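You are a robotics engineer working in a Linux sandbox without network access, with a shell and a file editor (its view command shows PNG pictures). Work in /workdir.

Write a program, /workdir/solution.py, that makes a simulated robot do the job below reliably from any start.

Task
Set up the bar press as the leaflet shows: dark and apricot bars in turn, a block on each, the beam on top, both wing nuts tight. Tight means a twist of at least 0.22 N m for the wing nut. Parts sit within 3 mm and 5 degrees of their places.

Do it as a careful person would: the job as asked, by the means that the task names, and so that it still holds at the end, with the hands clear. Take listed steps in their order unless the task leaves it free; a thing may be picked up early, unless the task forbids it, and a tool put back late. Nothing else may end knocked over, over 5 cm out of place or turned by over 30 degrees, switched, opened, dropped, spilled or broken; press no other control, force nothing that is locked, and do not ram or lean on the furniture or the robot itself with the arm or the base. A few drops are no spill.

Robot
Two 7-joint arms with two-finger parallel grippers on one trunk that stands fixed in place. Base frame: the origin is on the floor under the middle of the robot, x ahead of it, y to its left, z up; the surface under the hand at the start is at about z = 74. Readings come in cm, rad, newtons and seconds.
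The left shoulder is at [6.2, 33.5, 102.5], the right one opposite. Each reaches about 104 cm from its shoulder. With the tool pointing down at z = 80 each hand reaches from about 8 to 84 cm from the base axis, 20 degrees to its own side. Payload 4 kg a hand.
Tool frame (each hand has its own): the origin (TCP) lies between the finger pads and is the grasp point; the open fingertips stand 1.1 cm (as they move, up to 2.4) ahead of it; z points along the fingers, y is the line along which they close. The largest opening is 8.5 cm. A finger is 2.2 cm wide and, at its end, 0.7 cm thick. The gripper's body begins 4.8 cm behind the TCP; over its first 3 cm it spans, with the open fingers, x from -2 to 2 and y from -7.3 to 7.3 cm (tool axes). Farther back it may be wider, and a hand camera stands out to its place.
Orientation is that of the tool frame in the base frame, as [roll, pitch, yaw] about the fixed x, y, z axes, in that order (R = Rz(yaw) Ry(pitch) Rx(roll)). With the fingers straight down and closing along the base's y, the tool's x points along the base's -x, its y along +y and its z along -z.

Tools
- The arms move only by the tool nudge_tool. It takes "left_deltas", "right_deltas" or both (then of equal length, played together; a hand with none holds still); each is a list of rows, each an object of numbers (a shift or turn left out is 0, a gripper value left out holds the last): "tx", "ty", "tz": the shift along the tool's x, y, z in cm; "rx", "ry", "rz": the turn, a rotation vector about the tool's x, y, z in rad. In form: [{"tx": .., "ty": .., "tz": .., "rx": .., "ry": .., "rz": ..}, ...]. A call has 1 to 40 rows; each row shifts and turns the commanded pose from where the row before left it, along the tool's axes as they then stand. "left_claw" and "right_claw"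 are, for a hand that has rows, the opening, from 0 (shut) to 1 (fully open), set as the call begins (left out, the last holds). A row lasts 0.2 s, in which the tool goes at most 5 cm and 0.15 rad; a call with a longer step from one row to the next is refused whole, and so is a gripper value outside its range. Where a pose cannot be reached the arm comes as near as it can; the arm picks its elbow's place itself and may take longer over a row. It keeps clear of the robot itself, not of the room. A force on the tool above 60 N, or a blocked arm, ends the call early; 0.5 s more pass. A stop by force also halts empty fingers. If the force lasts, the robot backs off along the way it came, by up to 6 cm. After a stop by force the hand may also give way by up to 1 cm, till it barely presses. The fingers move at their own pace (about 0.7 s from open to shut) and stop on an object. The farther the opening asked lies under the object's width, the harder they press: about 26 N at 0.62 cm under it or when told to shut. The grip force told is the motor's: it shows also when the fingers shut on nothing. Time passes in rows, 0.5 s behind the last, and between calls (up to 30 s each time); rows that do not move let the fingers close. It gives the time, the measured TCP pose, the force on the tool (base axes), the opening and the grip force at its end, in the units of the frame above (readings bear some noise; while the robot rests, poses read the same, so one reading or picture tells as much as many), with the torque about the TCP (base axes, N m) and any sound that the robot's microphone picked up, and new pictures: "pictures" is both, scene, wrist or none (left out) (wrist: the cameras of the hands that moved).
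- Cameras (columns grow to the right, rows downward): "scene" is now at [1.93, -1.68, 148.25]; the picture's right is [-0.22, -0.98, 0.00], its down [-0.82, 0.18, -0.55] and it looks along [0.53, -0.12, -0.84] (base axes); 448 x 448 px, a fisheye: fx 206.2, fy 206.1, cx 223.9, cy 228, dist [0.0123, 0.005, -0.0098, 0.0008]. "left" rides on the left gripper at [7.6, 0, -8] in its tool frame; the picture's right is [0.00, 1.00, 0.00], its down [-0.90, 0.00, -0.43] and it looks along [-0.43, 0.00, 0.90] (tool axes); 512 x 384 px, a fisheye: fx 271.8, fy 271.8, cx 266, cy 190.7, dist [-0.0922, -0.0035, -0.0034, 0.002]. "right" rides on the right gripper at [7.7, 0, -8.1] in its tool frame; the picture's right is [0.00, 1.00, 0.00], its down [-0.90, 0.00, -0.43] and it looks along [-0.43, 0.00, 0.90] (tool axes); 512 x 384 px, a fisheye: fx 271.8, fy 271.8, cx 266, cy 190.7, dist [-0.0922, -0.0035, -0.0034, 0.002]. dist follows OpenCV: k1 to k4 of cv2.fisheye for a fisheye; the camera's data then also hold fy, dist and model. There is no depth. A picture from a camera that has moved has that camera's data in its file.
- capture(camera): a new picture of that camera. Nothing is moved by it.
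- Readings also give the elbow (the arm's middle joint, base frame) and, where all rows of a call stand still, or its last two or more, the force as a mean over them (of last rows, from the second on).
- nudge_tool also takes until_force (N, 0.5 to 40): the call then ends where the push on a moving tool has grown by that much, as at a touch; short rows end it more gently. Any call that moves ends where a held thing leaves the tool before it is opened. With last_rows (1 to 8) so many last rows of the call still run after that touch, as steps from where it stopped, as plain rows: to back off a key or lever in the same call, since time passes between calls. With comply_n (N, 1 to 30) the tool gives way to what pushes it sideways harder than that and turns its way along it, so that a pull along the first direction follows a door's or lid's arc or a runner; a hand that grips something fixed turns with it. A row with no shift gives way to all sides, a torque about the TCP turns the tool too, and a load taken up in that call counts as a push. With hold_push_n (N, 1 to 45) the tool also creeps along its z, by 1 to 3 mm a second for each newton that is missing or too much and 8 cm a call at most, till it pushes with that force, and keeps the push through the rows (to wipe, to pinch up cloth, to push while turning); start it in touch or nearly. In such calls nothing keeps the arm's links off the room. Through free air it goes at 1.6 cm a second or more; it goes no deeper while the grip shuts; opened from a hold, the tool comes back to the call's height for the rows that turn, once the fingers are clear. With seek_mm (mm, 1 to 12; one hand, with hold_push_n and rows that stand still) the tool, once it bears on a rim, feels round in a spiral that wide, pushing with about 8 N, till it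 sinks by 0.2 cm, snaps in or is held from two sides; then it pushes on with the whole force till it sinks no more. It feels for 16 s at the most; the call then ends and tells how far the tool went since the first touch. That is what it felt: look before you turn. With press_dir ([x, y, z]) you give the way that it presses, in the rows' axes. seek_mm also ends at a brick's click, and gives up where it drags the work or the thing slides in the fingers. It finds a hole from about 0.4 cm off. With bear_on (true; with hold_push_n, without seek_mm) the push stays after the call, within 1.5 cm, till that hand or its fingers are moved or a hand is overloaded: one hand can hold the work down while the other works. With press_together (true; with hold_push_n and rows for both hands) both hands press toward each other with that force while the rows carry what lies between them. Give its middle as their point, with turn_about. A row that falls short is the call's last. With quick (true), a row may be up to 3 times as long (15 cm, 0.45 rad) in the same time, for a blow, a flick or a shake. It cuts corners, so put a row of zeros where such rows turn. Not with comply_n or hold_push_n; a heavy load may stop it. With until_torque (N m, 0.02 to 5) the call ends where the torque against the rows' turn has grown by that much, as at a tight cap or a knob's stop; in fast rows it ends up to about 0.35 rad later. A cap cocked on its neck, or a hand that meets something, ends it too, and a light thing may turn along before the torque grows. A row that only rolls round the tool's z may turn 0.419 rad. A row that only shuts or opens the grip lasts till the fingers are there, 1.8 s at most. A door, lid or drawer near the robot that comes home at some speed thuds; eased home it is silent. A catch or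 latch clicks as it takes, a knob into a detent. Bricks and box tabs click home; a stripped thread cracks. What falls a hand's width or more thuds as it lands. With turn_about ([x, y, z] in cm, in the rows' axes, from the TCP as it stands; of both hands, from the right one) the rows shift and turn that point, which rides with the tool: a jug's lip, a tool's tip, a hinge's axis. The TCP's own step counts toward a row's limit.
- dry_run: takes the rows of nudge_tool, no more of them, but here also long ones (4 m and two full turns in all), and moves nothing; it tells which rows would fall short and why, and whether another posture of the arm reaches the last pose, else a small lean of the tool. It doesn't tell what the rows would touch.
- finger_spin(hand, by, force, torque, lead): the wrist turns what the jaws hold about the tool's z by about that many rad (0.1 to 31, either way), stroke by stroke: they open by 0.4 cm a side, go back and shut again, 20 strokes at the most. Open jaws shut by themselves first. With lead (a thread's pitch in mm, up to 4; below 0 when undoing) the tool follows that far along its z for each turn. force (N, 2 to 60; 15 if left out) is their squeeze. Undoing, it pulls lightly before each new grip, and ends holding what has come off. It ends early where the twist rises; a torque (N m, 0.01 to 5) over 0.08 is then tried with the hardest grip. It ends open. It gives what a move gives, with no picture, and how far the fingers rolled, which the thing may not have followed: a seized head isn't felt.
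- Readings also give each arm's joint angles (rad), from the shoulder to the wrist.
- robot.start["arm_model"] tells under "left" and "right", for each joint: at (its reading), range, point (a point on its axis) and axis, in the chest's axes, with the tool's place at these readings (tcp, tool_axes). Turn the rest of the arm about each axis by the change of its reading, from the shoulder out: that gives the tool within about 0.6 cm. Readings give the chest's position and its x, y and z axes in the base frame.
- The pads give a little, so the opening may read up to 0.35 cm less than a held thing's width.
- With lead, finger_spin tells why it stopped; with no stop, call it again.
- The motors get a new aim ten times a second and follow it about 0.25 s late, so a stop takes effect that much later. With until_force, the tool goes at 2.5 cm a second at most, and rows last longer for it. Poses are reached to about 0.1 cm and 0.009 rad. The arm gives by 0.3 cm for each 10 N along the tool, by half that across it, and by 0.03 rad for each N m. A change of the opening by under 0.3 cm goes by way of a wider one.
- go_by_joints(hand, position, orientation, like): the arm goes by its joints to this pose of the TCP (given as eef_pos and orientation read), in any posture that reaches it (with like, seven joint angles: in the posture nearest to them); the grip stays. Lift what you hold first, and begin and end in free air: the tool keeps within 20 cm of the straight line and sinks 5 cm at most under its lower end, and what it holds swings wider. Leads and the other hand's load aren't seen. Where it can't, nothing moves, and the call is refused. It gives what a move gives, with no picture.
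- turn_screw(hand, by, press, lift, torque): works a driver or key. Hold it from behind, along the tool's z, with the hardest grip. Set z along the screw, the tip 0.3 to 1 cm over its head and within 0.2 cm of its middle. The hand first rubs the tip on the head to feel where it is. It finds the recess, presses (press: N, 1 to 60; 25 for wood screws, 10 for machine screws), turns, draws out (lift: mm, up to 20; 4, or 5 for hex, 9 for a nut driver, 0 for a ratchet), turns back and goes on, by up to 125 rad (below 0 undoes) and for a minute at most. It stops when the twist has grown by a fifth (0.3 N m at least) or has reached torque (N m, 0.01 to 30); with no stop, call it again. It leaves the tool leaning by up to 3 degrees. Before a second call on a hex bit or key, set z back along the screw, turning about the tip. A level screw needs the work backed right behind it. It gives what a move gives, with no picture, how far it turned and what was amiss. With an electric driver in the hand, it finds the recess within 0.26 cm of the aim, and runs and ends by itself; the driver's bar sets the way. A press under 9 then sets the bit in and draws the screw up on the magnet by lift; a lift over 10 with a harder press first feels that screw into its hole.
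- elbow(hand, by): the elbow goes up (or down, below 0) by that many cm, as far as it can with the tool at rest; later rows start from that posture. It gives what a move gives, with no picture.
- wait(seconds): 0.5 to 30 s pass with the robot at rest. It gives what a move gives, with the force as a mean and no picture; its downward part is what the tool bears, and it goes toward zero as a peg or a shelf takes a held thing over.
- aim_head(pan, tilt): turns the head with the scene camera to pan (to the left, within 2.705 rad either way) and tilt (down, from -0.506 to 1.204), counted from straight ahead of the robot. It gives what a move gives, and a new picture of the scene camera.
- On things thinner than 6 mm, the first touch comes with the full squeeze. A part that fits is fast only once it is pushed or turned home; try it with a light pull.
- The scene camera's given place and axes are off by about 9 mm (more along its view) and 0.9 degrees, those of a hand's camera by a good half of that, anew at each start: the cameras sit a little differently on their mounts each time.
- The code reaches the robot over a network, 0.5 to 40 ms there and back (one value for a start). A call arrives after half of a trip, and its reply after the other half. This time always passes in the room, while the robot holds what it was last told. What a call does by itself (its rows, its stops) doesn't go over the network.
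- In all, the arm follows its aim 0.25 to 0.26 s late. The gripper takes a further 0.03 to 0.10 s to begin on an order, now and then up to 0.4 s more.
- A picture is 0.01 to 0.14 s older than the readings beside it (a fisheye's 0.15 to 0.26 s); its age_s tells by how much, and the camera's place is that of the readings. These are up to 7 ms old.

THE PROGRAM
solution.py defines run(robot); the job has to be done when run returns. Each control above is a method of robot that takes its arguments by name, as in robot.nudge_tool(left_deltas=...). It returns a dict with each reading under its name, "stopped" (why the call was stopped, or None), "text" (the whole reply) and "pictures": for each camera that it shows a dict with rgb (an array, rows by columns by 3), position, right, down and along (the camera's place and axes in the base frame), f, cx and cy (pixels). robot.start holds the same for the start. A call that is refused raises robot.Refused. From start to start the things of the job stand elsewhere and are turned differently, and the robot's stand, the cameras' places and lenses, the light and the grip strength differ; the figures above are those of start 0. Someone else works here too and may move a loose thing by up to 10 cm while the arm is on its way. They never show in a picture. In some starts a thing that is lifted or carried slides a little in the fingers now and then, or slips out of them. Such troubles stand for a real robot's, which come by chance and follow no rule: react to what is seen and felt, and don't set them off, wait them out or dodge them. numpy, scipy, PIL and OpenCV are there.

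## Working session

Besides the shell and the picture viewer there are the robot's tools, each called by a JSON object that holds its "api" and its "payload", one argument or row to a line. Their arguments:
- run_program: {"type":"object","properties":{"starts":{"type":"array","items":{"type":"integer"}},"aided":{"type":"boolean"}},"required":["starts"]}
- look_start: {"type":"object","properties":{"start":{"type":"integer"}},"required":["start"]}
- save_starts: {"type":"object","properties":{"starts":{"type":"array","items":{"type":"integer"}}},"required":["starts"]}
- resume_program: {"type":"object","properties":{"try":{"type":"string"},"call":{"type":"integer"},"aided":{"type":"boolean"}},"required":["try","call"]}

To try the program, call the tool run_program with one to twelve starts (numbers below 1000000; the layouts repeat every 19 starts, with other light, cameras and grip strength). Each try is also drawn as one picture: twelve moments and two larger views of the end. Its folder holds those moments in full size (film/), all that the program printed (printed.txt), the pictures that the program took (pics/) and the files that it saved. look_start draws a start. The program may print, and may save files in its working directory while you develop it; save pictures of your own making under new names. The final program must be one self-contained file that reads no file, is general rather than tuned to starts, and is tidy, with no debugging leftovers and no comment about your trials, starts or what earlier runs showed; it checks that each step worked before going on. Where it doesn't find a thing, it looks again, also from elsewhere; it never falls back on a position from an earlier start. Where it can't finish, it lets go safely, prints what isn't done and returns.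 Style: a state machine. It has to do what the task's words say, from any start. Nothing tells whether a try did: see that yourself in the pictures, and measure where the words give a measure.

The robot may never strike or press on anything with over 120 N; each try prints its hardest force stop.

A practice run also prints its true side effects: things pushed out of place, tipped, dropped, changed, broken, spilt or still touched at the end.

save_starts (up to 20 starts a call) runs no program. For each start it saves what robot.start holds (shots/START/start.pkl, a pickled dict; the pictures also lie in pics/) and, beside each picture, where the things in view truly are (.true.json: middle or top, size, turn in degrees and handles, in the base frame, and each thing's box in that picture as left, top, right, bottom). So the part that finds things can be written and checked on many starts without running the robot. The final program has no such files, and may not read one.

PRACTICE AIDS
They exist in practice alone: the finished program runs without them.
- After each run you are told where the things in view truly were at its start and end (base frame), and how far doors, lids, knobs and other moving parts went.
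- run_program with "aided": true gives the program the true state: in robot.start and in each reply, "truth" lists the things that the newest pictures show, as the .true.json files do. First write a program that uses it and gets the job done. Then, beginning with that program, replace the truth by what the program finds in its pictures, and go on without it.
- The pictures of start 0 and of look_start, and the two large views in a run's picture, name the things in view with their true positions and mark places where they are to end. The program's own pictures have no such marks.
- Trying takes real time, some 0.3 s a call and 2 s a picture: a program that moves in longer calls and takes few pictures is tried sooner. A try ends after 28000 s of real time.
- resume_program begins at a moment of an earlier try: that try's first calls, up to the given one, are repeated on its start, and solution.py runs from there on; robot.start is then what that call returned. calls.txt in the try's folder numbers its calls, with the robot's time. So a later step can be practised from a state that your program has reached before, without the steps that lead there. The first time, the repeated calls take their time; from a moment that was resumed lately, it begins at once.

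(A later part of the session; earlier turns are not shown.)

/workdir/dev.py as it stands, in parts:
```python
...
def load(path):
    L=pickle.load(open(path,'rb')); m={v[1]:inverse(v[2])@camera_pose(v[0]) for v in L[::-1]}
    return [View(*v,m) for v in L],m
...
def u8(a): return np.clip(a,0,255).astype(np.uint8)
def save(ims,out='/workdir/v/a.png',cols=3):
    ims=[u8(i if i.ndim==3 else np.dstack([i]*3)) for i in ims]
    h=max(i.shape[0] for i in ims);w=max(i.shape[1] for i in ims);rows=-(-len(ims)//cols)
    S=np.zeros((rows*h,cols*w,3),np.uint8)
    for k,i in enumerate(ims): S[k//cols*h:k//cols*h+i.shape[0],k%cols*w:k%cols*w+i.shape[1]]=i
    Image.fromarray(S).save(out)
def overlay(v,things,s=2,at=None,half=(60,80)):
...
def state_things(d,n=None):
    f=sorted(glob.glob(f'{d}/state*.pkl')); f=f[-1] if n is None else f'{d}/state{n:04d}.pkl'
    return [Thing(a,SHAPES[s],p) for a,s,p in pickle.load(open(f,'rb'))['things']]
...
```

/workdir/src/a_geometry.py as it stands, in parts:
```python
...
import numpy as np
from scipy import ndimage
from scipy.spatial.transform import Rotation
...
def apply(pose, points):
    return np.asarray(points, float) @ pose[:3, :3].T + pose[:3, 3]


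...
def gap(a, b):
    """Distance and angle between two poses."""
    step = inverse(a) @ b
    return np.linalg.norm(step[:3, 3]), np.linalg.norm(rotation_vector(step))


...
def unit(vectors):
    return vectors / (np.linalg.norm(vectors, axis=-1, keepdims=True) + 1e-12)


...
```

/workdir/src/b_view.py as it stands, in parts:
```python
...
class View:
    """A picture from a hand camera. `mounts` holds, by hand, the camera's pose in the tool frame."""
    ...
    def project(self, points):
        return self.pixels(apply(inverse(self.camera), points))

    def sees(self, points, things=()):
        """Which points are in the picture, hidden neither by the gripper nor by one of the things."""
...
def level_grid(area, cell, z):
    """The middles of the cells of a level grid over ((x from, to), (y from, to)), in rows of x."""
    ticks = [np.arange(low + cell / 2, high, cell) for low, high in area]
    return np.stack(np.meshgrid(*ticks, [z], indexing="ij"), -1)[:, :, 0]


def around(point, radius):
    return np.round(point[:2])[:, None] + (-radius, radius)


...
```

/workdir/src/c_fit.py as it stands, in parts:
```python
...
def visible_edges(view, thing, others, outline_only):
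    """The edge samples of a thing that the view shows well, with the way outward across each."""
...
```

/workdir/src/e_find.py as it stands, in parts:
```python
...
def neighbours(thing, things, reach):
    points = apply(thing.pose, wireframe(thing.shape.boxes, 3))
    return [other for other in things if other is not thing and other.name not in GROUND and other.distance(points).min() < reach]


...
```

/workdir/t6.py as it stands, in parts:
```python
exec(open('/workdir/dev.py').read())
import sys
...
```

{"api": "run_program", "payload": {
  "starts": [2,5,13,15,17,18,6,16],
  "aided": true
}}

```text
start 2: the program ran to its end; ended at 476 s after 300 calls; force stops 0; side effects: none; picture: runs/029_start2/film.png
truly, at the start (base frame, cm): press base middle [56.8, 11.0, 80.7], turned -90.0 degrees; side wall middle [61.4, 36.0, 78.1], turned -90.0 degrees; side wall middle [66.2, 36.0, 78.1], turned -90.0 degrees; cross plate middle [41.0, 33.5, 77.6], turned -90.0 degrees; cross plate middle [44.4, 33.5, 77.6], turned -90.0 degrees; cross plate middle [47.8, 33.5, 77.6], turned -90.0 degrees; cross plate middle [51.2, 33.5, 77.6], turned -90.0 degrees; cross plate middle [54.6, 33.5, 77.6], turned -90.0 degrees; dark bar middle [75.1, -16.5, 75.0], turned -82.0 degrees; press block middle [50.8, -7.5, 77.2], turned -90.0 degrees; apricot bar middle [63.3, -19.3, 76.8], turned -90.0 degrees; press block middle [40.7, -4.3, 77.2], turned 70.0 degrees; dark bar middle [73.0, 8.2, 75.0], turned 10.0 degrees; press block middle [35.4, -16.5, 77.2], turned 171.0 degrees; apricot bar middle [51.5, -33.2, 75.9], turned -161.0 degrees; press block middle [40.3, -27.4, 77.2], turned -54.0 degrees
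truly, at the end (base frame, cm): press base middle [56.8, 11.0, 80.7], turned -90.0 degrees; side wall middle [61.5, 29.0, 79.3], turned -89.0 degrees; side wall middle [67.2, 37.0, 79.2], turned -89.0 degrees; cross plate middle [40.0, 33.6, 77.6], turned -90.0 degrees; cross plate middle [41.9, 34.5, 77.2], turned -90.0 degrees; cross plate middle [45.5, 33.7, 76.9], turned -90.0 degrees; cross plate middle [49.2, 33.6, 76.9], turned -90.0 degrees; cross plate middle [52.8, 33.6, 76.9], turned -90.0 degrees; dark bar middle [75.2, -16.2, 75.0], turned -83.0 degrees; press block middle [50.8, -7.5, 77.2], turned -90.0 degrees; apricot bar middle [63.3, -19.3, 76.8], turned -90.0 degrees; press block middle [40.7, -4.3, 77.2], turned 70.0 degrees; dark bar middle [73.0, 8.2, 75.0], turned 10.0 degrees; press block middle [35.3, -16.4, 77.2], turned 171.0 degrees; apricot bar middle [51.6, -34.6, 75.7], turned -163.0 degrees; press block middle [40.3, -27.4, 77.2], turned -54.0 degrees

start 5: the program ran to its end; ended at 427 s after 263 calls; force stops 0; side effects: none; picture: runs/029_start5/film.png
truly, at the start (base frame, cm): press base middle [39.8, 3.3, 80.7], turned -91.0 degrees; side wall middle [47.8, 26.2, 78.1], turned -92.0 degrees; side wall middle [52.6, 26.1, 78.1], turned -92.0 degrees; cross plate middle [27.3, 24.3, 77.6], turned -92.0 degrees; cross plate middle [30.7, 24.2, 77.6], turned -92.0 degrees; cross plate middle [34.1, 24.1, 77.6], turned -92.0 degrees; cross plate middle [37.5, 24.0, 77.6], turned -92.0 degrees; cross plate middle [40.9, 23.9, 77.6], turned -92.0 degrees; dark bar middle [58.6, -11.8, 75.0], turned -5.0 degrees; press block middle [36.0, -17.0, 77.2], turned -92.0 degrees; apricot bar middle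 [48.4, -25.5, 76.8], turned 38.0 degrees; press block middle [35.5, -22.0, 77.2], turned 81.0 degrees; dark bar middle [45.8, -42.3, 75.6], turned -92.0 degrees; press block middle [31.5, -43.1, 76.6], turned -141.0 degrees; apricot bar middle [49.2, -17.7, 76.8], turned -95.0 degrees; press block middle [29.7, -32.3, 77.2], turned 85.0 degrees
truly, at the end (base frame, cm): press base middle [39.8, 3.3, 80.7], turned -91.0 degrees; side wall middle [44.3, 3.1, 79.5], turned -91.0 degrees; side wall middle [35.3, 3.4, 79.0], turned 89.0 degrees; cross plate middle [27.2, 24.2, 77.6], turned -92.0 degrees; cross plate middle [32.2, 24.2, 77.2], turned -92.0 degrees; cross plate middle [34.1, 24.1, 77.6], turned -92.0 degrees; cross plate middle [37.3, 24.0, 77.6], turned -92.0 degrees; cross plate middle [39.3, 23.9, 77.2], turned -92.0 degrees; dark bar middle [58.6, -11.8, 75.0], turned -5.0 degrees; press block middle [36.0, -17.0, 77.2], turned -92.0 degrees; apricot bar middle [48.4, -25.5, 76.8], turned 38.0 degrees; press block middle [35.5, -22.0, 77.2], turned 81.0 degrees; dark bar middle [45.8, -42.3, 75.6], turned -92.0 degrees; press block middle [31.5, -43.1, 76.6], turned -141.0 degrees; apricot bar middle [49.2, -17.7, 76.8], turned -95.0 degrees; press block middle [29.7, -32.3, 77.2], turned 85.0 degrees

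start 13: the program ran to its end; ended at 557 s after 324 calls; force stops 0; side effects: none; picture: runs/029_start13/film.png
truly, at the start (base frame, cm): press base middle [56.8, 1.0, 80.7], turned -90.0 degrees; side wall middle [61.4, 26.0, 78.1], turned -90.0 degrees; side wall middle [66.2, 26.0, 78.1], turned -90.0 degrees; cross plate middle [41.0, 23.5, 77.6], turned -90.0 degrees; cross plate middle [44.4, 23.5, 77.6], turned -90.0 degrees; cross plate middle [47.8, 23.5, 77.6], turned -90.0 degrees; cross plate middle [51.2, 23.5, 77.6], turned -90.0 degrees; cross plate middle [54.6, 23.5, 77.6], turned -90.0 degrees; dark bar middle [74.8, -28.6, 75.0], turned 68.0 degrees; press block middle [51.8, -23.4, 77.2], turned -141.0 degrees; apricot bar middle [62.7, -26.1, 76.8], turned -113.0 degrees; press block middle [40.6, -17.4, 77.2], turned 163.0 degrees; dark bar middle [50.9, -33.5, 76.4], turned -113.0 degrees; press block middle [40.2, -32.7, 77.2], turned 77.0 degrees; apricot bar middle [67.3, -43.2, 75.9], turned -160.0 degrees; press block middle [54.1, -43.7, 75.8], turned -99.0 degrees
truly, at the end (base frame, cm): press base middle [56.8, 1.0, 80.7], turned -90.0 degrees; side wall middle [61.3, 1.0, 79.0], turned -90.0 degrees; side wall middle [52.3, 1.1, 79.0], turned 90.0 degrees; cross plate middle [56.6, -7.1, 79.7], turned -170.0 degrees; cross plate middle [57.8, 5.4, 81.5], turned 180.0 degrees; cross plate middle [56.8, 8.2, 79.6], turned 0.0 degrees; cross plate middle [56.8, 1.0, 79.6], turned -1.0 degrees; cross plate middle [54.6, 23.6, 77.6], turned -90.0 degrees; dark bar middle [74.8, -28.6, 75.0], turned 68.0 degrees; press block middle [51.8, -23.4, 77.2], turned -141.0 degrees; apricot bar middle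 [62.7, -26.1, 76.8], turned -113.0 degrees; press block middle [40.6, -17.4, 77.2], turned 163.0 degrees; dark bar middle [50.9, -33.5, 76.4], turned -113.0 degrees; press block middle [40.2, -32.7, 77.2], turned 77.0 degrees; apricot bar middle [67.3, -43.2, 75.9], turned -160.0 degrees; press block middle [54.1, -43.7, 75.8], turned -99.0 degrees

start 15: the program ran to its end; ended at 562 s after 337 calls; force stops 0; side effects: none; picture: runs/029_start15/film.png
truly, at the start (base frame, cm): press base middle [46.8, -4.0, 80.7], turned -90.0 degrees; side wall middle [51.4, 21.0, 78.1], turned -90.0 degrees; side wall middle [56.2, 21.0, 78.1], turned -90.0 degrees; cross plate middle [31.0, 18.5, 77.6], turned -90.0 degrees; cross plate middle [34.4, 18.5, 77.6], turned -90.0 degrees; cross plate middle [37.8, 18.5, 77.6], turned -90.0 degrees; cross plate middle [41.2, 18.5, 77.6], turned -90.0 degrees; cross plate middle [44.6, 18.5, 77.6], turned -90.0 degrees; dark bar middle [56.9, -1.7, 76.4], turned 176.0 degrees; press block middle [42.9, -23.6, 77.2], turned 15.0 degrees; apricot bar middle [58.1, -15.1, 76.4], turned 27.0 degrees; press block middle [27.9, -41.2, 77.2], turned -144.0 degrees; dark bar middle [42.8, -44.1, 76.4], turned 140.0 degrees; press block middle [40.8, -34.5, 77.2], turned -90.0 degrees; apricot bar middle [63.7, -33.7, 75.7], turned 75.0 degrees; press block middle [26.0, -13.3, 77.2], turned 11.0 degrees
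truly, at the end (base frame, cm): press base middle [46.8, -4.0, 80.7], turned -90.0 degrees; side wall middle [42.2, -4.0, 79.0], turned 90.0 degrees; side wall middle [51.3, -4.0, 79.0], turned -90.0 degrees; cross plate middle [46.8, -7.6, 79.6], turned -180.0 degrees; cross plate middle [46.8, -11.2, 79.6], turned -180.0 degrees; cross plate middle [47.8, 4.0, 79.9], turned 9.0 degrees; cross plate middle [46.8, -4.0, 79.6], turned -180.0 degrees; cross plate middle [46.8, -0.5, 79.6], turned 180.0 degrees; dark bar middle [56.9, -1.7, 76.4], turned 176.0 degrees; press block middle [46.2, 2.6, 81.2], turned 92.0 degrees; apricot bar middle [58.1, -15.1, 76.4], turned 27.0 degrees; press block middle [27.9, -41.2, 77.2], turned -144.0 degrees; dark bar middle [42.8, -44.1, 76.4], turned 140.0 degrees; press block middle [40.8, -34.5, 77.2], turned -90.0 degrees; apricot bar middle [63.7, -33.7, 75.7], turned 75.0 degrees; press block middle [26.0, -13.3, 77.2], turned 11.0 degrees

start 17: the program ran to its end; ended at 725 s after 444 calls; force stops 0; side effects: none; picture: runs/029_start17/film.png
truly, at the start (base frame, cm): press base middle [46.8, 2.1, 80.7], turned -89.0 degrees; side wall middle [51.2, 27.1, 78.1], turned -89.0 degrees; side wall middle [56.0, 27.2, 78.1], turned -89.0 degrees; cross plate middle [30.8, 24.4, 77.6], turned -89.0 degrees; cross plate middle [34.2, 24.5, 77.6], turned -89.0 degrees; cross plate middle [37.6, 24.5, 77.6], turned -89.0 degrees; cross plate middle [41.0, 24.5, 77.6], turned -89.0 degrees; cross plate middle [44.4, 24.6, 77.6], turned -89.0 degrees; dark bar middle [38.4, -42.1, 75.8], turned -63.0 degrees; press block middle [47.5, -44.3, 75.8], turned 19.0 degrees; apricot bar middle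 [29.8, -17.1, 76.4], turned -158.0 degrees; press block middle [59.8, -8.0, 77.2], turned -98.0 degrees; dark bar middle [64.3, -27.6, 75.0], turned 149.0 degrees; press block middle [42.0, -16.4, 77.2], turned 156.0 degrees; apricot bar middle [51.6, -26.6, 76.8], turned -16.0 degrees; press block middle [37.7, -31.3, 77.2], turned -95.0 degrees
truly, at the end (base frame, cm): press base middle [46.8, 2.1, 80.7], turned -89.0 degrees; side wall middle [51.3, 2.1, 79.0], turned -90.0 degrees; side wall middle [42.3, 2.1, 79.0], turned 91.0 degrees; cross plate middle [46.9, -1.5, 79.6], turned -180.0 degrees; cross plate middle [46.8, 9.3, 79.6], turned 1.0 degrees; cross plate middle [46.8, -5.1, 79.6], turned -180.0 degrees; cross plate middle [46.7, 2.1, 79.6], turned 0.0 degrees; cross plate middle [46.8, 5.7, 79.6], turned 0.0 degrees; dark bar middle [38.4, -42.1, 75.8], turned -63.0 degrees; press block middle [47.5, -44.3, 75.8], turned 19.0 degrees; apricot bar middle [29.8, -17.1, 76.4], turned -158.0 degrees; press block middle [59.8, -8.0, 77.2], turned -98.0 degrees; dark bar middle [46.5, 7.4, 78.8], turned 91.0 degrees; press block middle [47.1, 3.6, 82.3], turned -63.0 degrees; apricot bar middle [46.8, -3.2, 78.8], turned 90.0 degrees; press block middle [37.7, -31.3, 77.2], turned -95.0 degrees

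start 18: the program ran to its end; ended at 895 s after 558 calls; force stops 0; side effects: none; picture: runs/029_start18/film.png
truly, at the start (base frame, cm): press base middle [56.8, -4.0, 80.7], turned -90.0 degrees; side wall middle [61.4, 21.0, 78.1], turned -90.0 degrees; side wall middle [66.2, 21.0, 78.1], turned -90.0 degrees; cross plate middle [41.0, 18.5, 77.6], turned -90.0 degrees; cross plate middle [44.4, 18.5, 77.6], turned -90.0 degrees; cross plate middle [47.8, 18.5, 77.6], turned -90.0 degrees; cross plate middle [51.2, 18.5, 77.6], turned -90.0 degrees; cross plate middle [54.6, 18.5, 77.6], turned -90.0 degrees; dark bar middle [51.2, -48.0, 75.8], turned -123.0 degrees; press block middle [44.1, -31.7, 77.2], turned -26.0 degrees; apricot bar middle [40.5, -41.9, 76.4], turned -119.0 degrees; press block middle [37.3, -6.3, 77.2], turned 166.0 degrees; dark bar middle [66.1, -29.1, 76.8], turned -18.0 degrees; press block middle [68.7, -48.4, 75.8], turned 98.0 degrees; apricot bar middle [70.2, -15.2, 76.4], turned -158.0 degrees; press block middle [74.5, -31.8, 75.8], turned -74.0 degrees
truly, at the end (base frame, cm): press base middle [56.8, -4.0, 80.7], turned -90.0 degrees; side wall middle [61.3, -3.9, 79.0], turned -90.0 degrees; side wall middle [52.3, -4.0, 79.0], turned 90.0 degrees; cross plate middle [56.7, 3.3, 79.6], turned 180.0 degrees; cross plate middle [56.9, -11.1, 79.6], turned -180.0 degrees; cross plate middle [56.9, -0.3, 79.6], turned 0.0 degrees; cross plate middle [56.7, -4.0, 79.6], turned 0.0 degrees; cross plate middle [56.8, -7.5, 79.6], turned 0.0 degrees; dark bar middle [56.8, -5.7, 78.8], turned -89.0 degrees; press block middle [44.1, -31.7, 77.2], turned -26.0 degrees; press block middle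 [56.6, -9.3, 82.3], turned -90.0 degrees; dark bar middle [56.9, 1.6, 78.8], turned 89.0 degrees; press block middle [57.1, 1.5, 82.3], turned 90.0 degrees; apricot bar middle [56.8, -2.0, 78.8], turned -89.0 degrees; press block middle [56.4, -1.8, 81.6], turned 86.0 degrees; press beam middle [56.8, -3.9, 85.2], turned -90.0 degrees

start 6: the program ran to its end; ended at 297 s after 159 calls; force stops 0; side effects: none; picture: runs/029_start6/film.png
truly, at the start (base frame, cm): press base middle [46.1, 2.6, 80.7], turned -91.0 degrees; side wall middle [51.1, 27.5, 78.1], turned -91.0 degrees; side wall middle [55.9, 27.5, 78.1], turned -91.0 degrees; cross plate middle [30.6, 25.3, 77.6], turned -91.0 degrees; cross plate middle [34.0, 25.3, 77.6], turned -91.0 degrees; cross plate middle [37.4, 25.2, 77.6], turned -91.0 degrees; cross plate middle [40.8, 25.2, 77.6], turned -91.0 degrees; cross plate middle [44.2, 25.1, 77.6], turned -91.0 degrees; dark bar middle [30.3, -31.3, 76.4], turned 105.0 degrees; press block middle [49.0, -45.0, 75.8], turned 54.0 degrees; apricot bar middle [58.2, -6.0, 76.4], turned 79.0 degrees; press block middle [31.5, -42.6, 75.8], turned -89.0 degrees; dark bar middle [54.2, -26.0, 76.8], turned 143.0 degrees; press block middle [41.2, -25.7, 77.2], turned 43.0 degrees; apricot bar middle [64.1, -31.9, 75.0], turned 64.0 degrees; press block middle [38.1, -16.4, 77.2], turned 127.0 degrees
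truly, at the end (base frame, cm): press base middle [46.1, 2.6, 80.7], turned -91.0 degrees; side wall middle [36.3, 3.4, 76.8], turned 96.0 degrees; side wall middle [50.6, 2.0, 79.5], turned -91.0 degrees; cross plate middle [30.6, 25.3, 77.6], turned -91.0 degrees; cross plate middle [34.0, 25.3, 77.6], turned -91.0 degrees; cross plate middle [37.4, 25.3, 77.6], turned -91.0 degrees; cross plate middle [40.8, 25.2, 77.6], turned -91.0 degrees; cross plate middle [44.2, 25.1, 77.6], turned -91.0 degrees; dark bar middle [30.0, -30.3, 76.4], turned 104.0 degrees; press block middle [49.0, -45.0, 75.8], turned 54.0 degrees; apricot bar middle [58.2, -6.0, 76.4], turned 79.0 degrees; press block middle [31.5, -42.6, 75.8], turned -89.0 degrees; dark bar middle [54.2, -26.0, 76.8], turned 143.0 degrees; press block middle [41.2, -25.7, 77.2], turned 43.0 degrees; apricot bar middle [64.1, -31.9, 75.0], turned 64.0 degrees; press block middle [38.4, -16.9, 77.2], turned 127.0 degrees

start 16: the program ran to its end; ended at 116 s after 60 calls; force stops 0; side effects: none; picture: runs/029_start16/film.png
truly, at the start (base frame, cm): press base middle [46.8, 6.0, 80.7], turned -90.0 degrees; side wall middle [51.4, 31.0, 78.1], turned -90.0 degrees; side wall middle [56.2, 31.0, 78.1], turned -90.0 degrees; cross plate middle [31.0, 28.5, 77.6], turned -90.0 degrees; cross plate middle [34.4, 28.5, 77.6], turned -90.0 degrees; cross plate middle [37.8, 28.5, 77.6], turned -90.0 degrees; cross plate middle [41.2, 28.5, 77.6], turned -90.0 degrees; cross plate middle [44.6, 28.5, 77.6], turned -90.0 degrees; dark bar middle [59.9, 12.2, 76.4], turned 131.0 degrees; press block middle [40.8, -12.5, 77.2], turned -90.0 degrees; apricot bar middle [58.3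, 2.3, 76.4], turned 177.0 degrees; press block middle [40.8, -18.5, 77.2], turned -90.0 degrees; dark bar middle [64.3, -24.3, 75.0], turned 33.0 degrees; press block middle [40.8, -24.5, 77.2], turned -90.0 degrees; apricot bar middle [34.0, -39.7, 75.0], turned 85.0 degrees; press block middle [26.5, -13.3, 77.2], turned -15.0 degrees
truly, at the end (base frame, cm): press base middle [46.8, 6.0, 80.7], turned -90.0 degrees; side wall middle [51.4, 31.0, 78.1], turned -90.0 degrees; side wall middle [56.2, 31.0, 78.1], turned -90.0 degrees; cross plate middle [31.0, 28.5, 77.6], turned -90.0 degrees; cross plate middle [34.4, 28.5, 77.6], turned -90.0 degrees; cross plate middle [37.8, 28.5, 77.6], turned -90.0 degrees; cross plate middle [41.2, 28.5, 77.6], turned -90.0 degrees; cross plate middle [44.6, 28.5, 77.6], turned -90.0 degrees; dark bar middle [59.9, 12.2, 76.4], turned 131.0 degrees; press block middle [40.8, -12.5, 77.2], turned -90.0 degrees; apricot bar middle [58.3, 2.3, 76.4], turned 177.0 degrees; press block middle [40.8, -18.5, 77.2], turned -90.0 degrees; dark bar middle [64.3, -24.3, 75.0], turned 33.0 degrees; press block middle [40.8, -24.5, 77.2], turned -90.0 degrees; apricot bar middle [34.0, -39.7, 75.0], turned 85.0 degrees; press block middle [26.5, -13.3, 77.2], turned -15.0 degrees
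```

```bash
cd /workdir; cut -c1-420 runs/029_start16/log.txt; for s in 2 5 13 15 17 18 6; do echo start $s; grep -h "DROP\|Setback\|SETBACK\|Error" runs/029_start$s/log.txt | cut -c1-110; done
```

```text
[14s #2] A (np.float64(0.042426406871193985), np.float64(0.004333689349967137)) [ 0.08  0.45 -0.27  2.01 -1.08  0.73  0.54]
[17s #3] B (np.float64(0.2072608970356412), np.float64(0.0063190538619065)) [-0.1   0.44 -0.14  1.62 -0.74  1.31  0.3 ]
[21s #4]    [-0.11 -0.04 -3.89] (np.float64(0.06164414002969753), np.float64(0.0038464675212780044)) None 
[22s #5]    [-0.08 -0.01 -1.83] (np.float64(0.06403124237433543), np.float64(0.004333689349967137)) None 
[23s #6]    [-0.14  0.12 -0.85] (np.float64(0.06403124237432894), np.float64(0.0038464675212780044)) None clock: 23.1
left_eef_pos: [41.99, 0.06, 95.02]
left_orientation: [2.344, -0.003, 0.0]
left_wrist_force: [0.8, -0.3, 0.3]
left_ft_torque: [-0.02, 0.02, 0.03]
left_grip_width: 4.43
left_gripper_force: 0.1
left_joint angles: [0.084, 0.447, -0.274, 2.014, -1.08, 0.733, 0.538]
left_elbow: [23.83, 32.11, 
[24s #7]    [-0.03  0.15  0.07] (np.float64(0.06403124237433543), np.float64(0.004333689349967137)) None 
[38s #14] A (np.float64(0.10488088481701416), np.float64(0.0038355542243256914)) [ 0.04  0.46 -0.33  2.01 -1.07  0.71  0.53]
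[41s #15] B (np.float64(0.1925121460501503), np.float64(0.009945129191228318)) [-0.04  0.56 -0.1   1.46 -0.7   1.47  0.25]
[45s #16]    [ 0.05  0.08 -3.72] (np.float64(0.1118033988749873), np.float64(0.0038355542243256914)) None 
[46s #17]    [-0.02  0.04 -1.77] (np.float64(0.1118033988749873), np.float64(0.0038355542243256914)) None 
[47s #18]    [ 0.09  0.01 -0.83] (np.float64(0.1118033988749873), np.float64(0.0038355542243256914)) None clock: 47.3
left_eef_pos: [41.94, -0.08, 94.95]
left_orientation: [2.339, 0.002, -0.002]
left_wrist_force: [-0.2, -0.5, -0.2]
left_ft_torque: [-0.04, -0.03, 0.03]
left_grip_width: 3.64
left_gripper_force: 0.1
left_joint angles: [0.045, 0.459, -0.326, 2.012, -1.066, 0.714, 0.527]
left_elbow: [24.45, 
[48s #19]    [-0.01  0.05  0.27] (np.float64(0.1118033988749873), np.float64(0.0038355542243256914)) None 
[61s #26] A (np.float64(0.3769615364994208), np.float64(0.005691944681537309)) [-0.01  0.47 -0.41  2.01 -1.03  0.67  0.49]
[64s #27] B (np.float64(0.22385996454932405), np.float64(0.0060205879545192215)) [-0.01  0.35 -0.01  1.76 -0.84  1.2   0.39]
[67s #28]    [ 0.05  0.16 -3.95] (np.float64(0.41315856520227406), np.float64(0.00589671272286115)) None 
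[68s #29]    [-0.01  0.26 -1.85] (np.float64(0.40914545090957705), np.float64(0.00589671272286115)) None 
[70s #30]    [ 0.    0.31 -0.89] (np.float64(0.40914545090957705), np.float64(0.00589671272286115)) None clock: 69.5
left_eef_pos: [42.16, 0.07, 94.63]
left_orientation: [2.344, 0.002, 0.005]
left_wrist_force: [-0.4, -0.3, 0.0]
left_ft_torque: [0.03, -0.01, 0.01]
left_grip_width: 3.64
left_gripper_force: 0.0
left_joint angles: [-0.014, 0.476, -0.407, 2.011, -1.03, 0.67, 0.497]
left_elbow: [25.25, 33.38
[70s #31]    [-0.03  0.35  0.06] (np.float64(0.40914545090957705), np.float64(0.00589671272286115)) None clock: 70.4
left_eef_pos: [42.16, 0.07, 94.63]
left_orientation: [2.344, 0.002, 0.005]
left_wrist_force: [0.2, 0.2, -0.5]
left_ft_torque: [0.0, 0.03, 0.01]
left_grip_width: 3.64
left_gripper_force: 0.0
left_joint angles: [-0.014, 0.476, -0.407, 2.011, -1.03, 0.67, 0.497]
left_elbow: [25.25, 33.38, 1
[82s #38] A (np.float64(0.16431676725155075), np.float64(0.0033336633700178247)) [ 0.38  0.43  0.12  2.02 -1.2   0.89 -0.95]
[86s #39] B (np.float64(0.3586892003210244), np.float64(0.00992949702094295)) [-0.15  0.26 -0.22  1.92 -0.83  1.1   0.39]
[90s #40]    [-0.18 -0.25 -3.83] (np.float64(0.1568438714135872), np.float64(0.004343035095246858)) None 
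[91s #41]    [-0.14 -0.31 -1.86] (np.float64(0.1568438714135872), np.float64(0.004343035095246858)) None 
[92s #42]    [-0.24 -0.24 -0.87] (np.float64(0.1568438714135872), np.float64(0.004343035095246858)) None clock: 91.7
left_eef_pos: [41.76, 2.95, 95.39]
left_orientation: [2.37, 0.005, -0.005]
left_wrist_force: [0.2, 0.0, 0.0]
left_ft_torque: [-0.02, -0.02, -0.02]
left_grip_width: 2.65
left_gripper_force: 0.1
left_joint angles: [-0.031, 0.428, -0.344, 2.016, -0.967, 0.757, 0.475]
left_elbow: [23.08, 34.
[93s #43]    [-0.18 -0.24  0.13] (np.float64(0.16340134638368728), np.float64(0.004343035095246858)) None clock: 92.8
left_eef_pos: [41.82, 2.25, 94.67]
left_orientation: [2.37, 0.007, -0.005]
left_wrist_force: [-0.2, -0.8, -0.5]
left_ft_torque: [0.02, 0.01, 0.01]
left_grip_width: 2.65
left_gripper_force: 0.0
left_joint angles: [-0.017, 0.447, -0.351, 2.018, -0.983, 0.73, 0.487]
left_elbow: [23.88, 33.7
[101s #50] A (np.float64(0.08660254037842974), np.float64(0.009162025615112711)) [ 0.01  0.46 -0.38  2.01 -1.03  0.69  0.49]
[104s #51] B (np.float64(0.2950898828263084), np.float64(0.006418161039781263)) [ 0.1   0.43  0.17  1.69 -0.87  1.38  0.27]
[108s #52]    [-0.04  0.   -4.07] (np.float64(0.1004987562112077), np.float64(0.008373652365431918)) None 
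[109s #53]    [-0.05 -0.05 -2.08] (np.float64(0.1004987562112077), np.float64(0.008373652365431918)) None 
[110s #54]    [ 0.06  0.01 -1.03] (np.float64(0.1004987562112077), np.float64(0.008373652365431918)) None clock: 109.8
left_eef_pos: [42.04, 0.07, 95.06]
left_orientation: [2.348, -0.002, 0.005]
left_wrist_force: [-0.1, -0.8, -0.5]
left_ft_torque: [-0.01, 0.0, 0.01]
left_grip_width: 1.59
left_gripper_force: 0.0
left_joint angles: [0.009, 0.457, -0.379, 2.011, -1.031, 0.688, 0.49]
left_elbow: [24.22, 33.
[111s #55]    [-0.   -0.06 -0.07] (np.float64(0.10770329614269698), np.float64(0.008373652365431918)) None 
start 2
[158s #74] DROP 0l wall [67.14 35.9  84.78] 6
[208s #110] DROP 1m wall [61.29 18.05 90.  ] 6
AttributeError: 'NoneType' object has no attribute 'pose'
AttributeError: 'NoneType' object has no attribute 'pose'
AttributeError: 'NoneType' object has no attribute 'pose'
AttributeError: 'NoneType' object has no attribute 'pose'
    raise Setback(f"the {hand} arm was stopped on its way: {stopped}")
<run_path>.Setback: the right arm was stopped on its way: stopped in row 2 (right hand): the held thing left t
[375s #232] DROP 17l nut [ 43.75 -16.34  83.7 ] 6
[431s #269] DROP 15m beam [56.83 10.93 89.43] 6
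AttributeError: 'NoneType' object has no attribute 'pose'
AttributeError: 'NoneType' object has no attribute 'pose'
start 5
[210s #108] DROP 1a wall [44.25  3.05 81.65] 6
AttributeError: 'NoneType' object has no attribute 'pose'
AttributeError: 'NoneType' object has no attribute 'pose'
AttributeError: 'NoneType' object has no attribute 'pose'
AttributeError: 'NoneType' object has no attribute 'pose'
[345s #207] DROP 15l beam [25.07  5.43 84.37] 6
AttributeError: 'NoneType' object has no attribute 'pose'
[427s #263] DROP 16m nut [39.58 -7.41 89.69] 6
start 13
[256s #134] DROP 2a plate [56.74  1.08 84.28] 6
[307s #169] DROP 5a plate [56.94  8.05 84.17] 6
[366s #205] DROP 6h plate [56.31 -5.78 85.74] 6
[423s #241] DROP 3h plate [57.28  5.35 85.65] 6
[490s #282] DROP 16a nut [56.77 -9.88 88.03] 6
[557s #324] DROP 17a nut [56.71 11.87 88.17] 6
start 15
[337s #192] DROP 4a plate [46.89 -7.55 84.23] 6
[398s #229] DROP 5h plate [47.57  1.98 85.62] 6
[454s #265] DROP 6a plate [ 46.92 -11.16  84.22] 6
[507s #301] DROP 11h block [47.73  0.42 86.07] 6
[562s #337] DROP 15a beam [46.69 -3.77 87.83] 6
start 17
[489s #293] DROP 7h dark bar [46.57  8.12 84.92] 6
[548s #330] DROP 10h apricot bar [47.45 -3.55 84.9 ] 6
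[603s #366] DROP 12h block [47.15  4.29 85.7 ] 6
[667s #407] DROP 16h nut [46.92 -9.56 89.7 ] 6
[725s #444] DROP 15h beam [45.81  1.81 89.49] 6
start 18
[649s #402] DROP 11a block [57.17  1.41 84.1 ] 6
[703s #438] DROP 14h block [56.28 -9.11 85.7 ] 6
[756s #473] DROP 13h block [56.38 -6.44 85.76] 6
[816s #510] DROP 15h beam [56.79 -3.97 89.41] 6
[875s #550] DROP 16a nut [ 56.87 -14.94  88.08] 6
    raise Setback(f"there is no way to take the {part.name}")
<run_path>.Setback: there is no way to take the nut
start 6
[168s #76] DROP 0h wall [42.19  3.06 83.18] 6
[219s #111] DROP 1h wall [50.53  1.88 83.04] 6
AttributeError: 'NoneType' object has no attribute 'pose'
AttributeError: 'NoneType' object has no attribute 'pose'
AttributeError: 'NoneType' object has no attribute 'pose'
```

```bash
cd /workdir; cat >> dev.py <<'E'
def drops(pat='runs/029_start*'):
    out=[]
    for f in sorted(glob.glob(pat+'/drop*.pkl')):
        d=f.rsplit('/',1)[0]; D=pickle.load(open(f,'rb')); m=pickle.load(open(f'{d}/mounts.pkl','rb'))
        D['views']=lambda d=d,D=D,m=m:[View(*pickle.load(open(g,'rb')),m) for g in sorted(glob.glob(f'{d}/view*.pkl')) if D['first']<int(g[-8:-4])<=D['last']]
        D['things']=lambda d=d,D=D:state_things(d,D['last']); D['id']=d.split('start')[1]+':'+D['item']; out.append(D)
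    return out
def label(im,t): im=u8(im).copy(); cv2.putText(im,t,(4,14),0,0.5,(255,0,0),1); return im
E
python - <<'E'
exec(open('dev.py').read())
ims=[]
for D in drops():
    V=D['views'](); v=V[2] if len(V)>2 else V[0]; ims.append(label(overlay(v,[],1,at=[*D['pose'][:2,3],78],half=(105,115)),D['id']+' '+D['name']))
save(ims,cols=8); print(len(ims)); print(drops()[0]['truth'][0])
E
```

```text
30
[{'name': 'press base', 'centre': [56.8, 1.0, 80.7], 'size': [25.6, 13.2, 10.5], 'yaw': -90.0, 'tilt': 0, 'foot_top_z': [75.4, 85.9]}, {'name': 'side wall', 'centre': [61.3, 1.0, 79.0], 'size': [17.6, 1.0, 4.4], 'yaw': -90.0, 'tilt': 0, 'foot_top_z': [76.8, 81.2]}, {'name': 'side wall', 'centre': [52.3, 1.1, 79.0], 'size': [17.6, 1.0, 4.4], 'yaw': 90.0, 'tilt': 0, 'foot_top_z': [76.8, 81.2]}, {'name': 'cross plate', 'centre': [40.8, 23.5, 77.6], 'size': [8.7, 0.3, 3.6], 'yaw': -90.0, 'tilt': 0, 'foot_top_z': [75.8, 79.4]}, {'name': 'cross plate', 'centre': [44.2, 23.5, 77.6], 'size': [8.7, 0.3, 3.6], 'yaw': -90.0, 'tilt': 0, 'foot_top_z': [75.8, 79.4]}, {'name': 'cross plate', 'centre': [47.5, 23.5, 77.6], 'size': [8.7, 0.3, 3.6], 'yaw': -90.0, 'tilt': 0, 'foot_top_z': [75.8, 79.4]}, {'name': 'cross plate', 'centre': [56.8, 1.0, 79.6], 'size': [8.7, 0.3, 3.6], 'yaw': -1.0, 'tilt': 0, 'foot_top_z': [77.8, 81.4]}, {'name': 'cross plate', 'centre': [54.4, 23.5, 77.6], 'size': [8.7, 0.3, 3.6], 'yaw': -90.0, 'tilt': 0, 'foot_top_z': [75.8, 79.4]}, {'name': 'dark bar', 'centre': [74.8, -28.6, 75.0], 'size': [3.0, 7.6, 2.0], 'yaw': 68.0, 'tilt': 0, 'foot_top_z': [74.0, 76.0]}, {'name': 'press block', 'centre': [51.8, -23.4, 77.2], 'size': [3.1, 7.8, 3.6], 'yaw': -141.0, 'tilt': 0, 'foot_top_z': [75.4, 79.0]}, {'name': 'apricot bar', 'centre': [62.7, -26.1, 76.8], 'size': [3.0, 7.6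, 2.0], 'yaw': -113.0, 'tilt': 0, 'foot_top_z': [75.8, 77.8]}, {'name': 'press block', 'centre': [40.6, -17.4, 77.2], 'size': [3.1, 7.8, 3.6], 'yaw': 163.0, 'tilt': 0, 'foot_top_z': [75.4, 79.0]}, {'name': 'dark bar', 'centre': [50.9, -33.5, 76.4], 'size': [3.0, 7.6, 2.0], 'yaw': -113.0, 'tilt': 0, 'foot_top_z': [75.4, 77.4]}, {'name': 'press block', 'centre': [40.2, -32.7, 77.2], 'size': [3.1, 7.8, 3.6], 'yaw': 77.0, 'tilt': 0, 'foot_top_z': [75.4, 79.0]}, {'name': 'apricot bar', 'centre': [67.3, -43.2, 75.9], 'size': [3.0, 7.6, 2.0], 'yaw': -160.0, 'tilt': 14, 'foot_top_z': [73.9, 77.8]}, {'name': 'press block', 'centre': [54.1, -43.7, 75.8], 'size': [3.1, 7.8, 3.6], 'yaw': -99.0, 'tilt': 0, 'foot_top_z': [74.0, 77.6]}]
```

View /workdir/v/a.png

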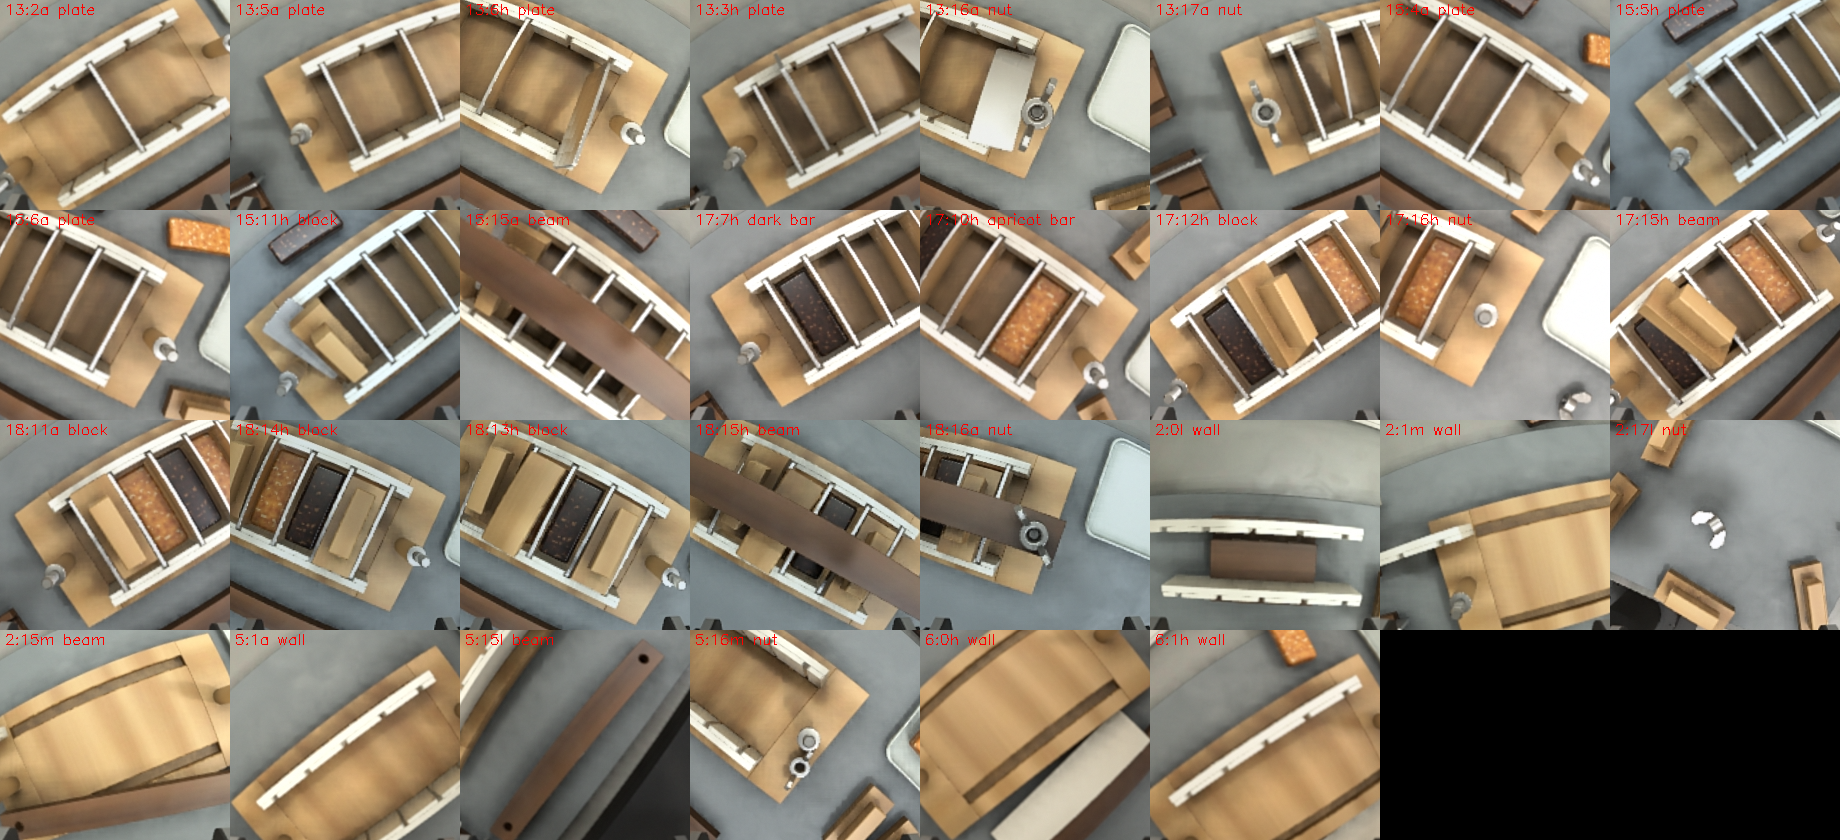

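```bash
cd /workdir
cat > src/e_locate.py <<'E'
# ---------------------------------------------------------------- finding a fallen thing

def strange_edges(view, things):
    """For each pixel, the distance to the nearest edge that no known thing accounts for, and the way across that edge."""
    smooth = cv2.GaussianBlur(np.sqrt(view.rgb), (0, 0), 0.7) * 100
    dx, dy = (cv2.Sobel(smooth, -1, k, 1 - k) for k in (1, 0))
    edges = cv2.Canny(dx.astype(np.int16), dy.astype(np.int16), 60, 130, L2gradient=True) > 0
    across = unit(np.take_along_axis(np.stack([dx, dy], -1), np.hypot(dx, dy).argmax(2)[..., None, None], 2)[:, :, 0])
    pixels = np.argwhere(edges)[:, ::-1]
    for thing in things:
        points, outward = visible_edges(view, thing, neighbours(thing, things, 8), False)
        if len(points):
            known = view.project(apply(thing.pose, points))
            normals = unit(view.project(apply(thing.pose, points + 0.01 * outward)) - known)
            distance, nearest = cKDTree(known).query(pixels, min(4, len(known)) * [1][:1] and range(1, min(4, len(known)) + 1))
            off = np.abs(((pixels[:, None] - known[nearest]) * normals[nearest]).sum(-1))
            parallel = np.abs((across[pixels[:, 1], pixels[:, 0], None] * normals[nearest]).sum(-1)) > 0.9
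            explained = ((distance < 6) & (off < 1.6) & parallel).any(1)
            edges[pixels[explained, 1], pixels[explained, 0]] = False
    distance, nearest = ndimage.distance_transform_edt(~edges, return_indices=True)
    return np.dstack([distance, across[tuple(nearest)]]).astype(np.float32)


def edges_in_space(views, points, things):
    """Those of the points on which strange edges from several views meet, and the edge's direction at each."""
    maps = [strange_edges(view, things) for view in views]

    def looks(points):
        for view, image in zip(views, maps):
            column, row = np.round(view.project(points)).astype(int).clip(0, np.array(image.shape[1::-1]) - 1).T
            yield view, image[row, column]

    points = points[sum(found[:, 0] < 1.5 for _, found in looks(points)) >= 3]
    planes = []
    for view, found in looks(points):
        slopes = [((view.project(points + step) - view.project(points)) * found[:, 1:]).sum(1) for step in 0.01 * np.eye(3)]
        planes.append(unit(np.transpose(slopes)) * ((found[:, 0] < 1.5) & view.sees(points, things))[:, None])
    planes = np.stack(planes, 1)
    spreads, axes = np.linalg.eigh(planes.transpose(0, 2, 1) @ planes)
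    votes = (planes != 0).any(2).sum(1)
    keep = (spreads[:, 0] < 0.004 * (votes - 2)) & (spreads[:, 1] > 0.1) & (votes >= 3)
    return points[keep], axes[keep, :, 0], votes[keep]
E
sed -i 's/^from scipy import ndimage/from scipy import ndimage\nfrom scipy.spatial import cKDTree/' src/a_geometry.py
sed -i 's/query(pixels, min(4, len(known)) \* \[1\]\[:1\] and range(1, min(4, len(known)) + 1))/query(pixels, range(1, min(4, len(known)) + 1))/' src/e_locate.py
cat > t9.py <<'E'
exec(open('/workdir/dev.py').read())
import sys
ims=[]
for D in drops():
    if D['id'] not in sys.argv[1:]: continue
    V=D['views'](); T=D['things'](); c=D['pose'][:3,3]; t0=time.time()
    R=9; G=np.concatenate([level_grid(around(c,R),0.2,z).reshape(-1,3) for z in np.arange(75.4,88,0.2)])
    P,Dr,W=edges_in_space(V,G,T); print(D['id'],len(G),len(P),np.bincount(W),time.time()-t0)
    for k in (1,2):
        v=V[k]; e=strange_edges(v,T)[...,0]==0
        w=View.__new__(View); w.__dict__.update(v.__dict__); w.rgb=v.rgb.copy(); w.rgb[e]=(255,0,0)
        ims.append(overlay(w,[],2,at=[*c[:2],78],half=(100,100)))
    for ax in ((0,1),(0,2)):
        im=np.full((400,400,3),255,np.uint8)
        for p,d,w in sorted(zip(P,Dr,W),key=lambda x:x[2]):
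            q=(p-[c[0],c[1],81])[list(ax)]*(22,-22)+200; dd=d[list(ax)]*(3,-3)
            cv2.line(im,tuple((q-dd).astype(int).tolist()),tuple((q+dd).astype(int).tolist()),{3:(200,200,200),4:(0,160,0),5:(0,0,255),6:(255,0,0)}[w])
        ims.append(im)
save(ims,cols=4)
E
OMP_NUM_THREADS=1 python t9.py 13:6h 17:12h 15:5h 5:16m
```

```text
Traceback (most recent call last):
  File "/workdir/t9.py", line 8, in <module>
    P,Dr,W=edges_in_space(V,G,T); print(D['id'],len(G),len(P),np.bincount(W),time.time()-t0)
           ~~~~~~~~~~~~~~^^^^^^^
  File "/workdir/src/e_locate.py", line 26, in edges_in_space
    maps = [strange_edges(view, things) for view in views]
            ~~~~~~~~~~~~~^^^^^^^^^^^^^^
  File "/workdir/src/e_locate.py", line 11, in strange_edges
    points, outward = visible_edges(view, thing, neighbours(thing, things, 8), False)
                      ~~~~~~~~~~~~~^^^^^^^^^^^^^^^^^^^^^^^^^^^^^^^^^^^^^^^^^^^^^^^^^^
  File "/workdir/src/c_fit.py", line 13, in visible_edges
    rays = shape.points - eye
           ~~~~~~~~~~~~~^~~~~
ValueError: operands could not be broadcast together with shapes (0,) (3,) 
```

View /workdir/v/a.png

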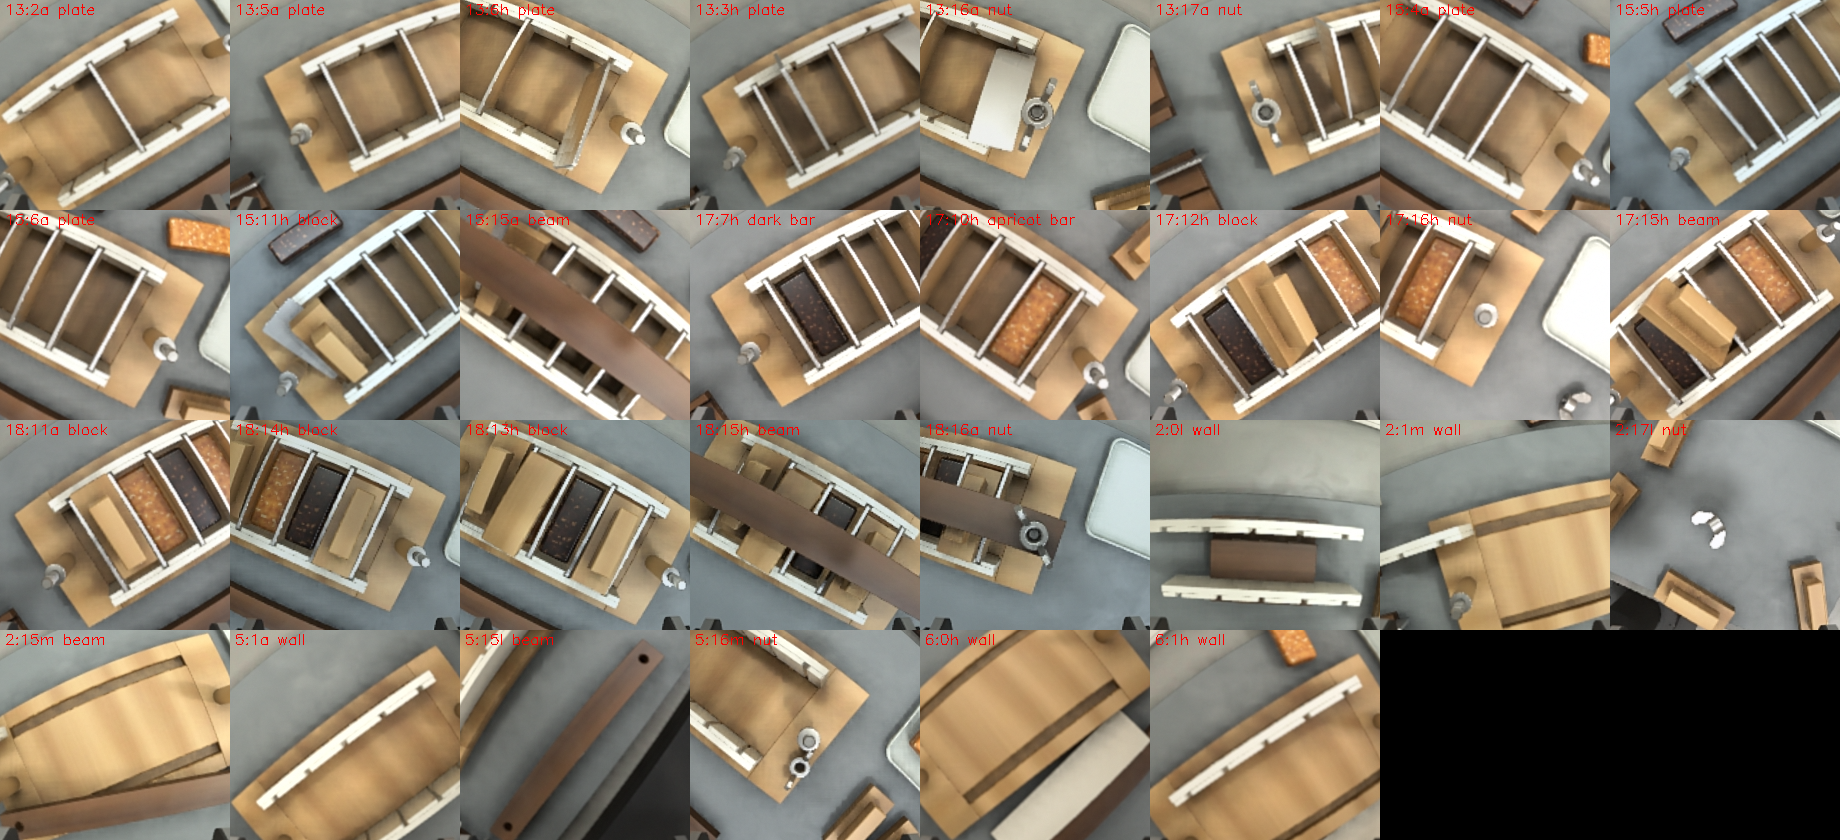

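```bash
cd /workdir; sed -i 's/^    for thing in things:\n        points, outward/XX/' src/e_locate.py; python - <<'E'
p='src/e_locate.py'; s=open(p).read()
s=s.replace("    for thing in things:\n        points, outward","    for thing in (thing for thing in things if len(thing.shape.points)):\n        points, outward")
open(p,'w').write(s)
E
OMP_NUM_THREADS=1 python t9.py 13:6h 17:12h 15:5h 5:16m && echo ok
```

```text
13:6h 510300 9917 [   0    0    0 8330 1192  293  102] 20.072008848190308
15:5h 510300 11140 [   0    0    0 9695 1185  170   90] 22.411375999450684
17:12h 510300 11216 [   0    0    0 9561 1395  227   33] 23.520934104919434
5:16m 510300 11137 [   0    0    0 9554 1337  221   25] 17.3031644821167
ok
```

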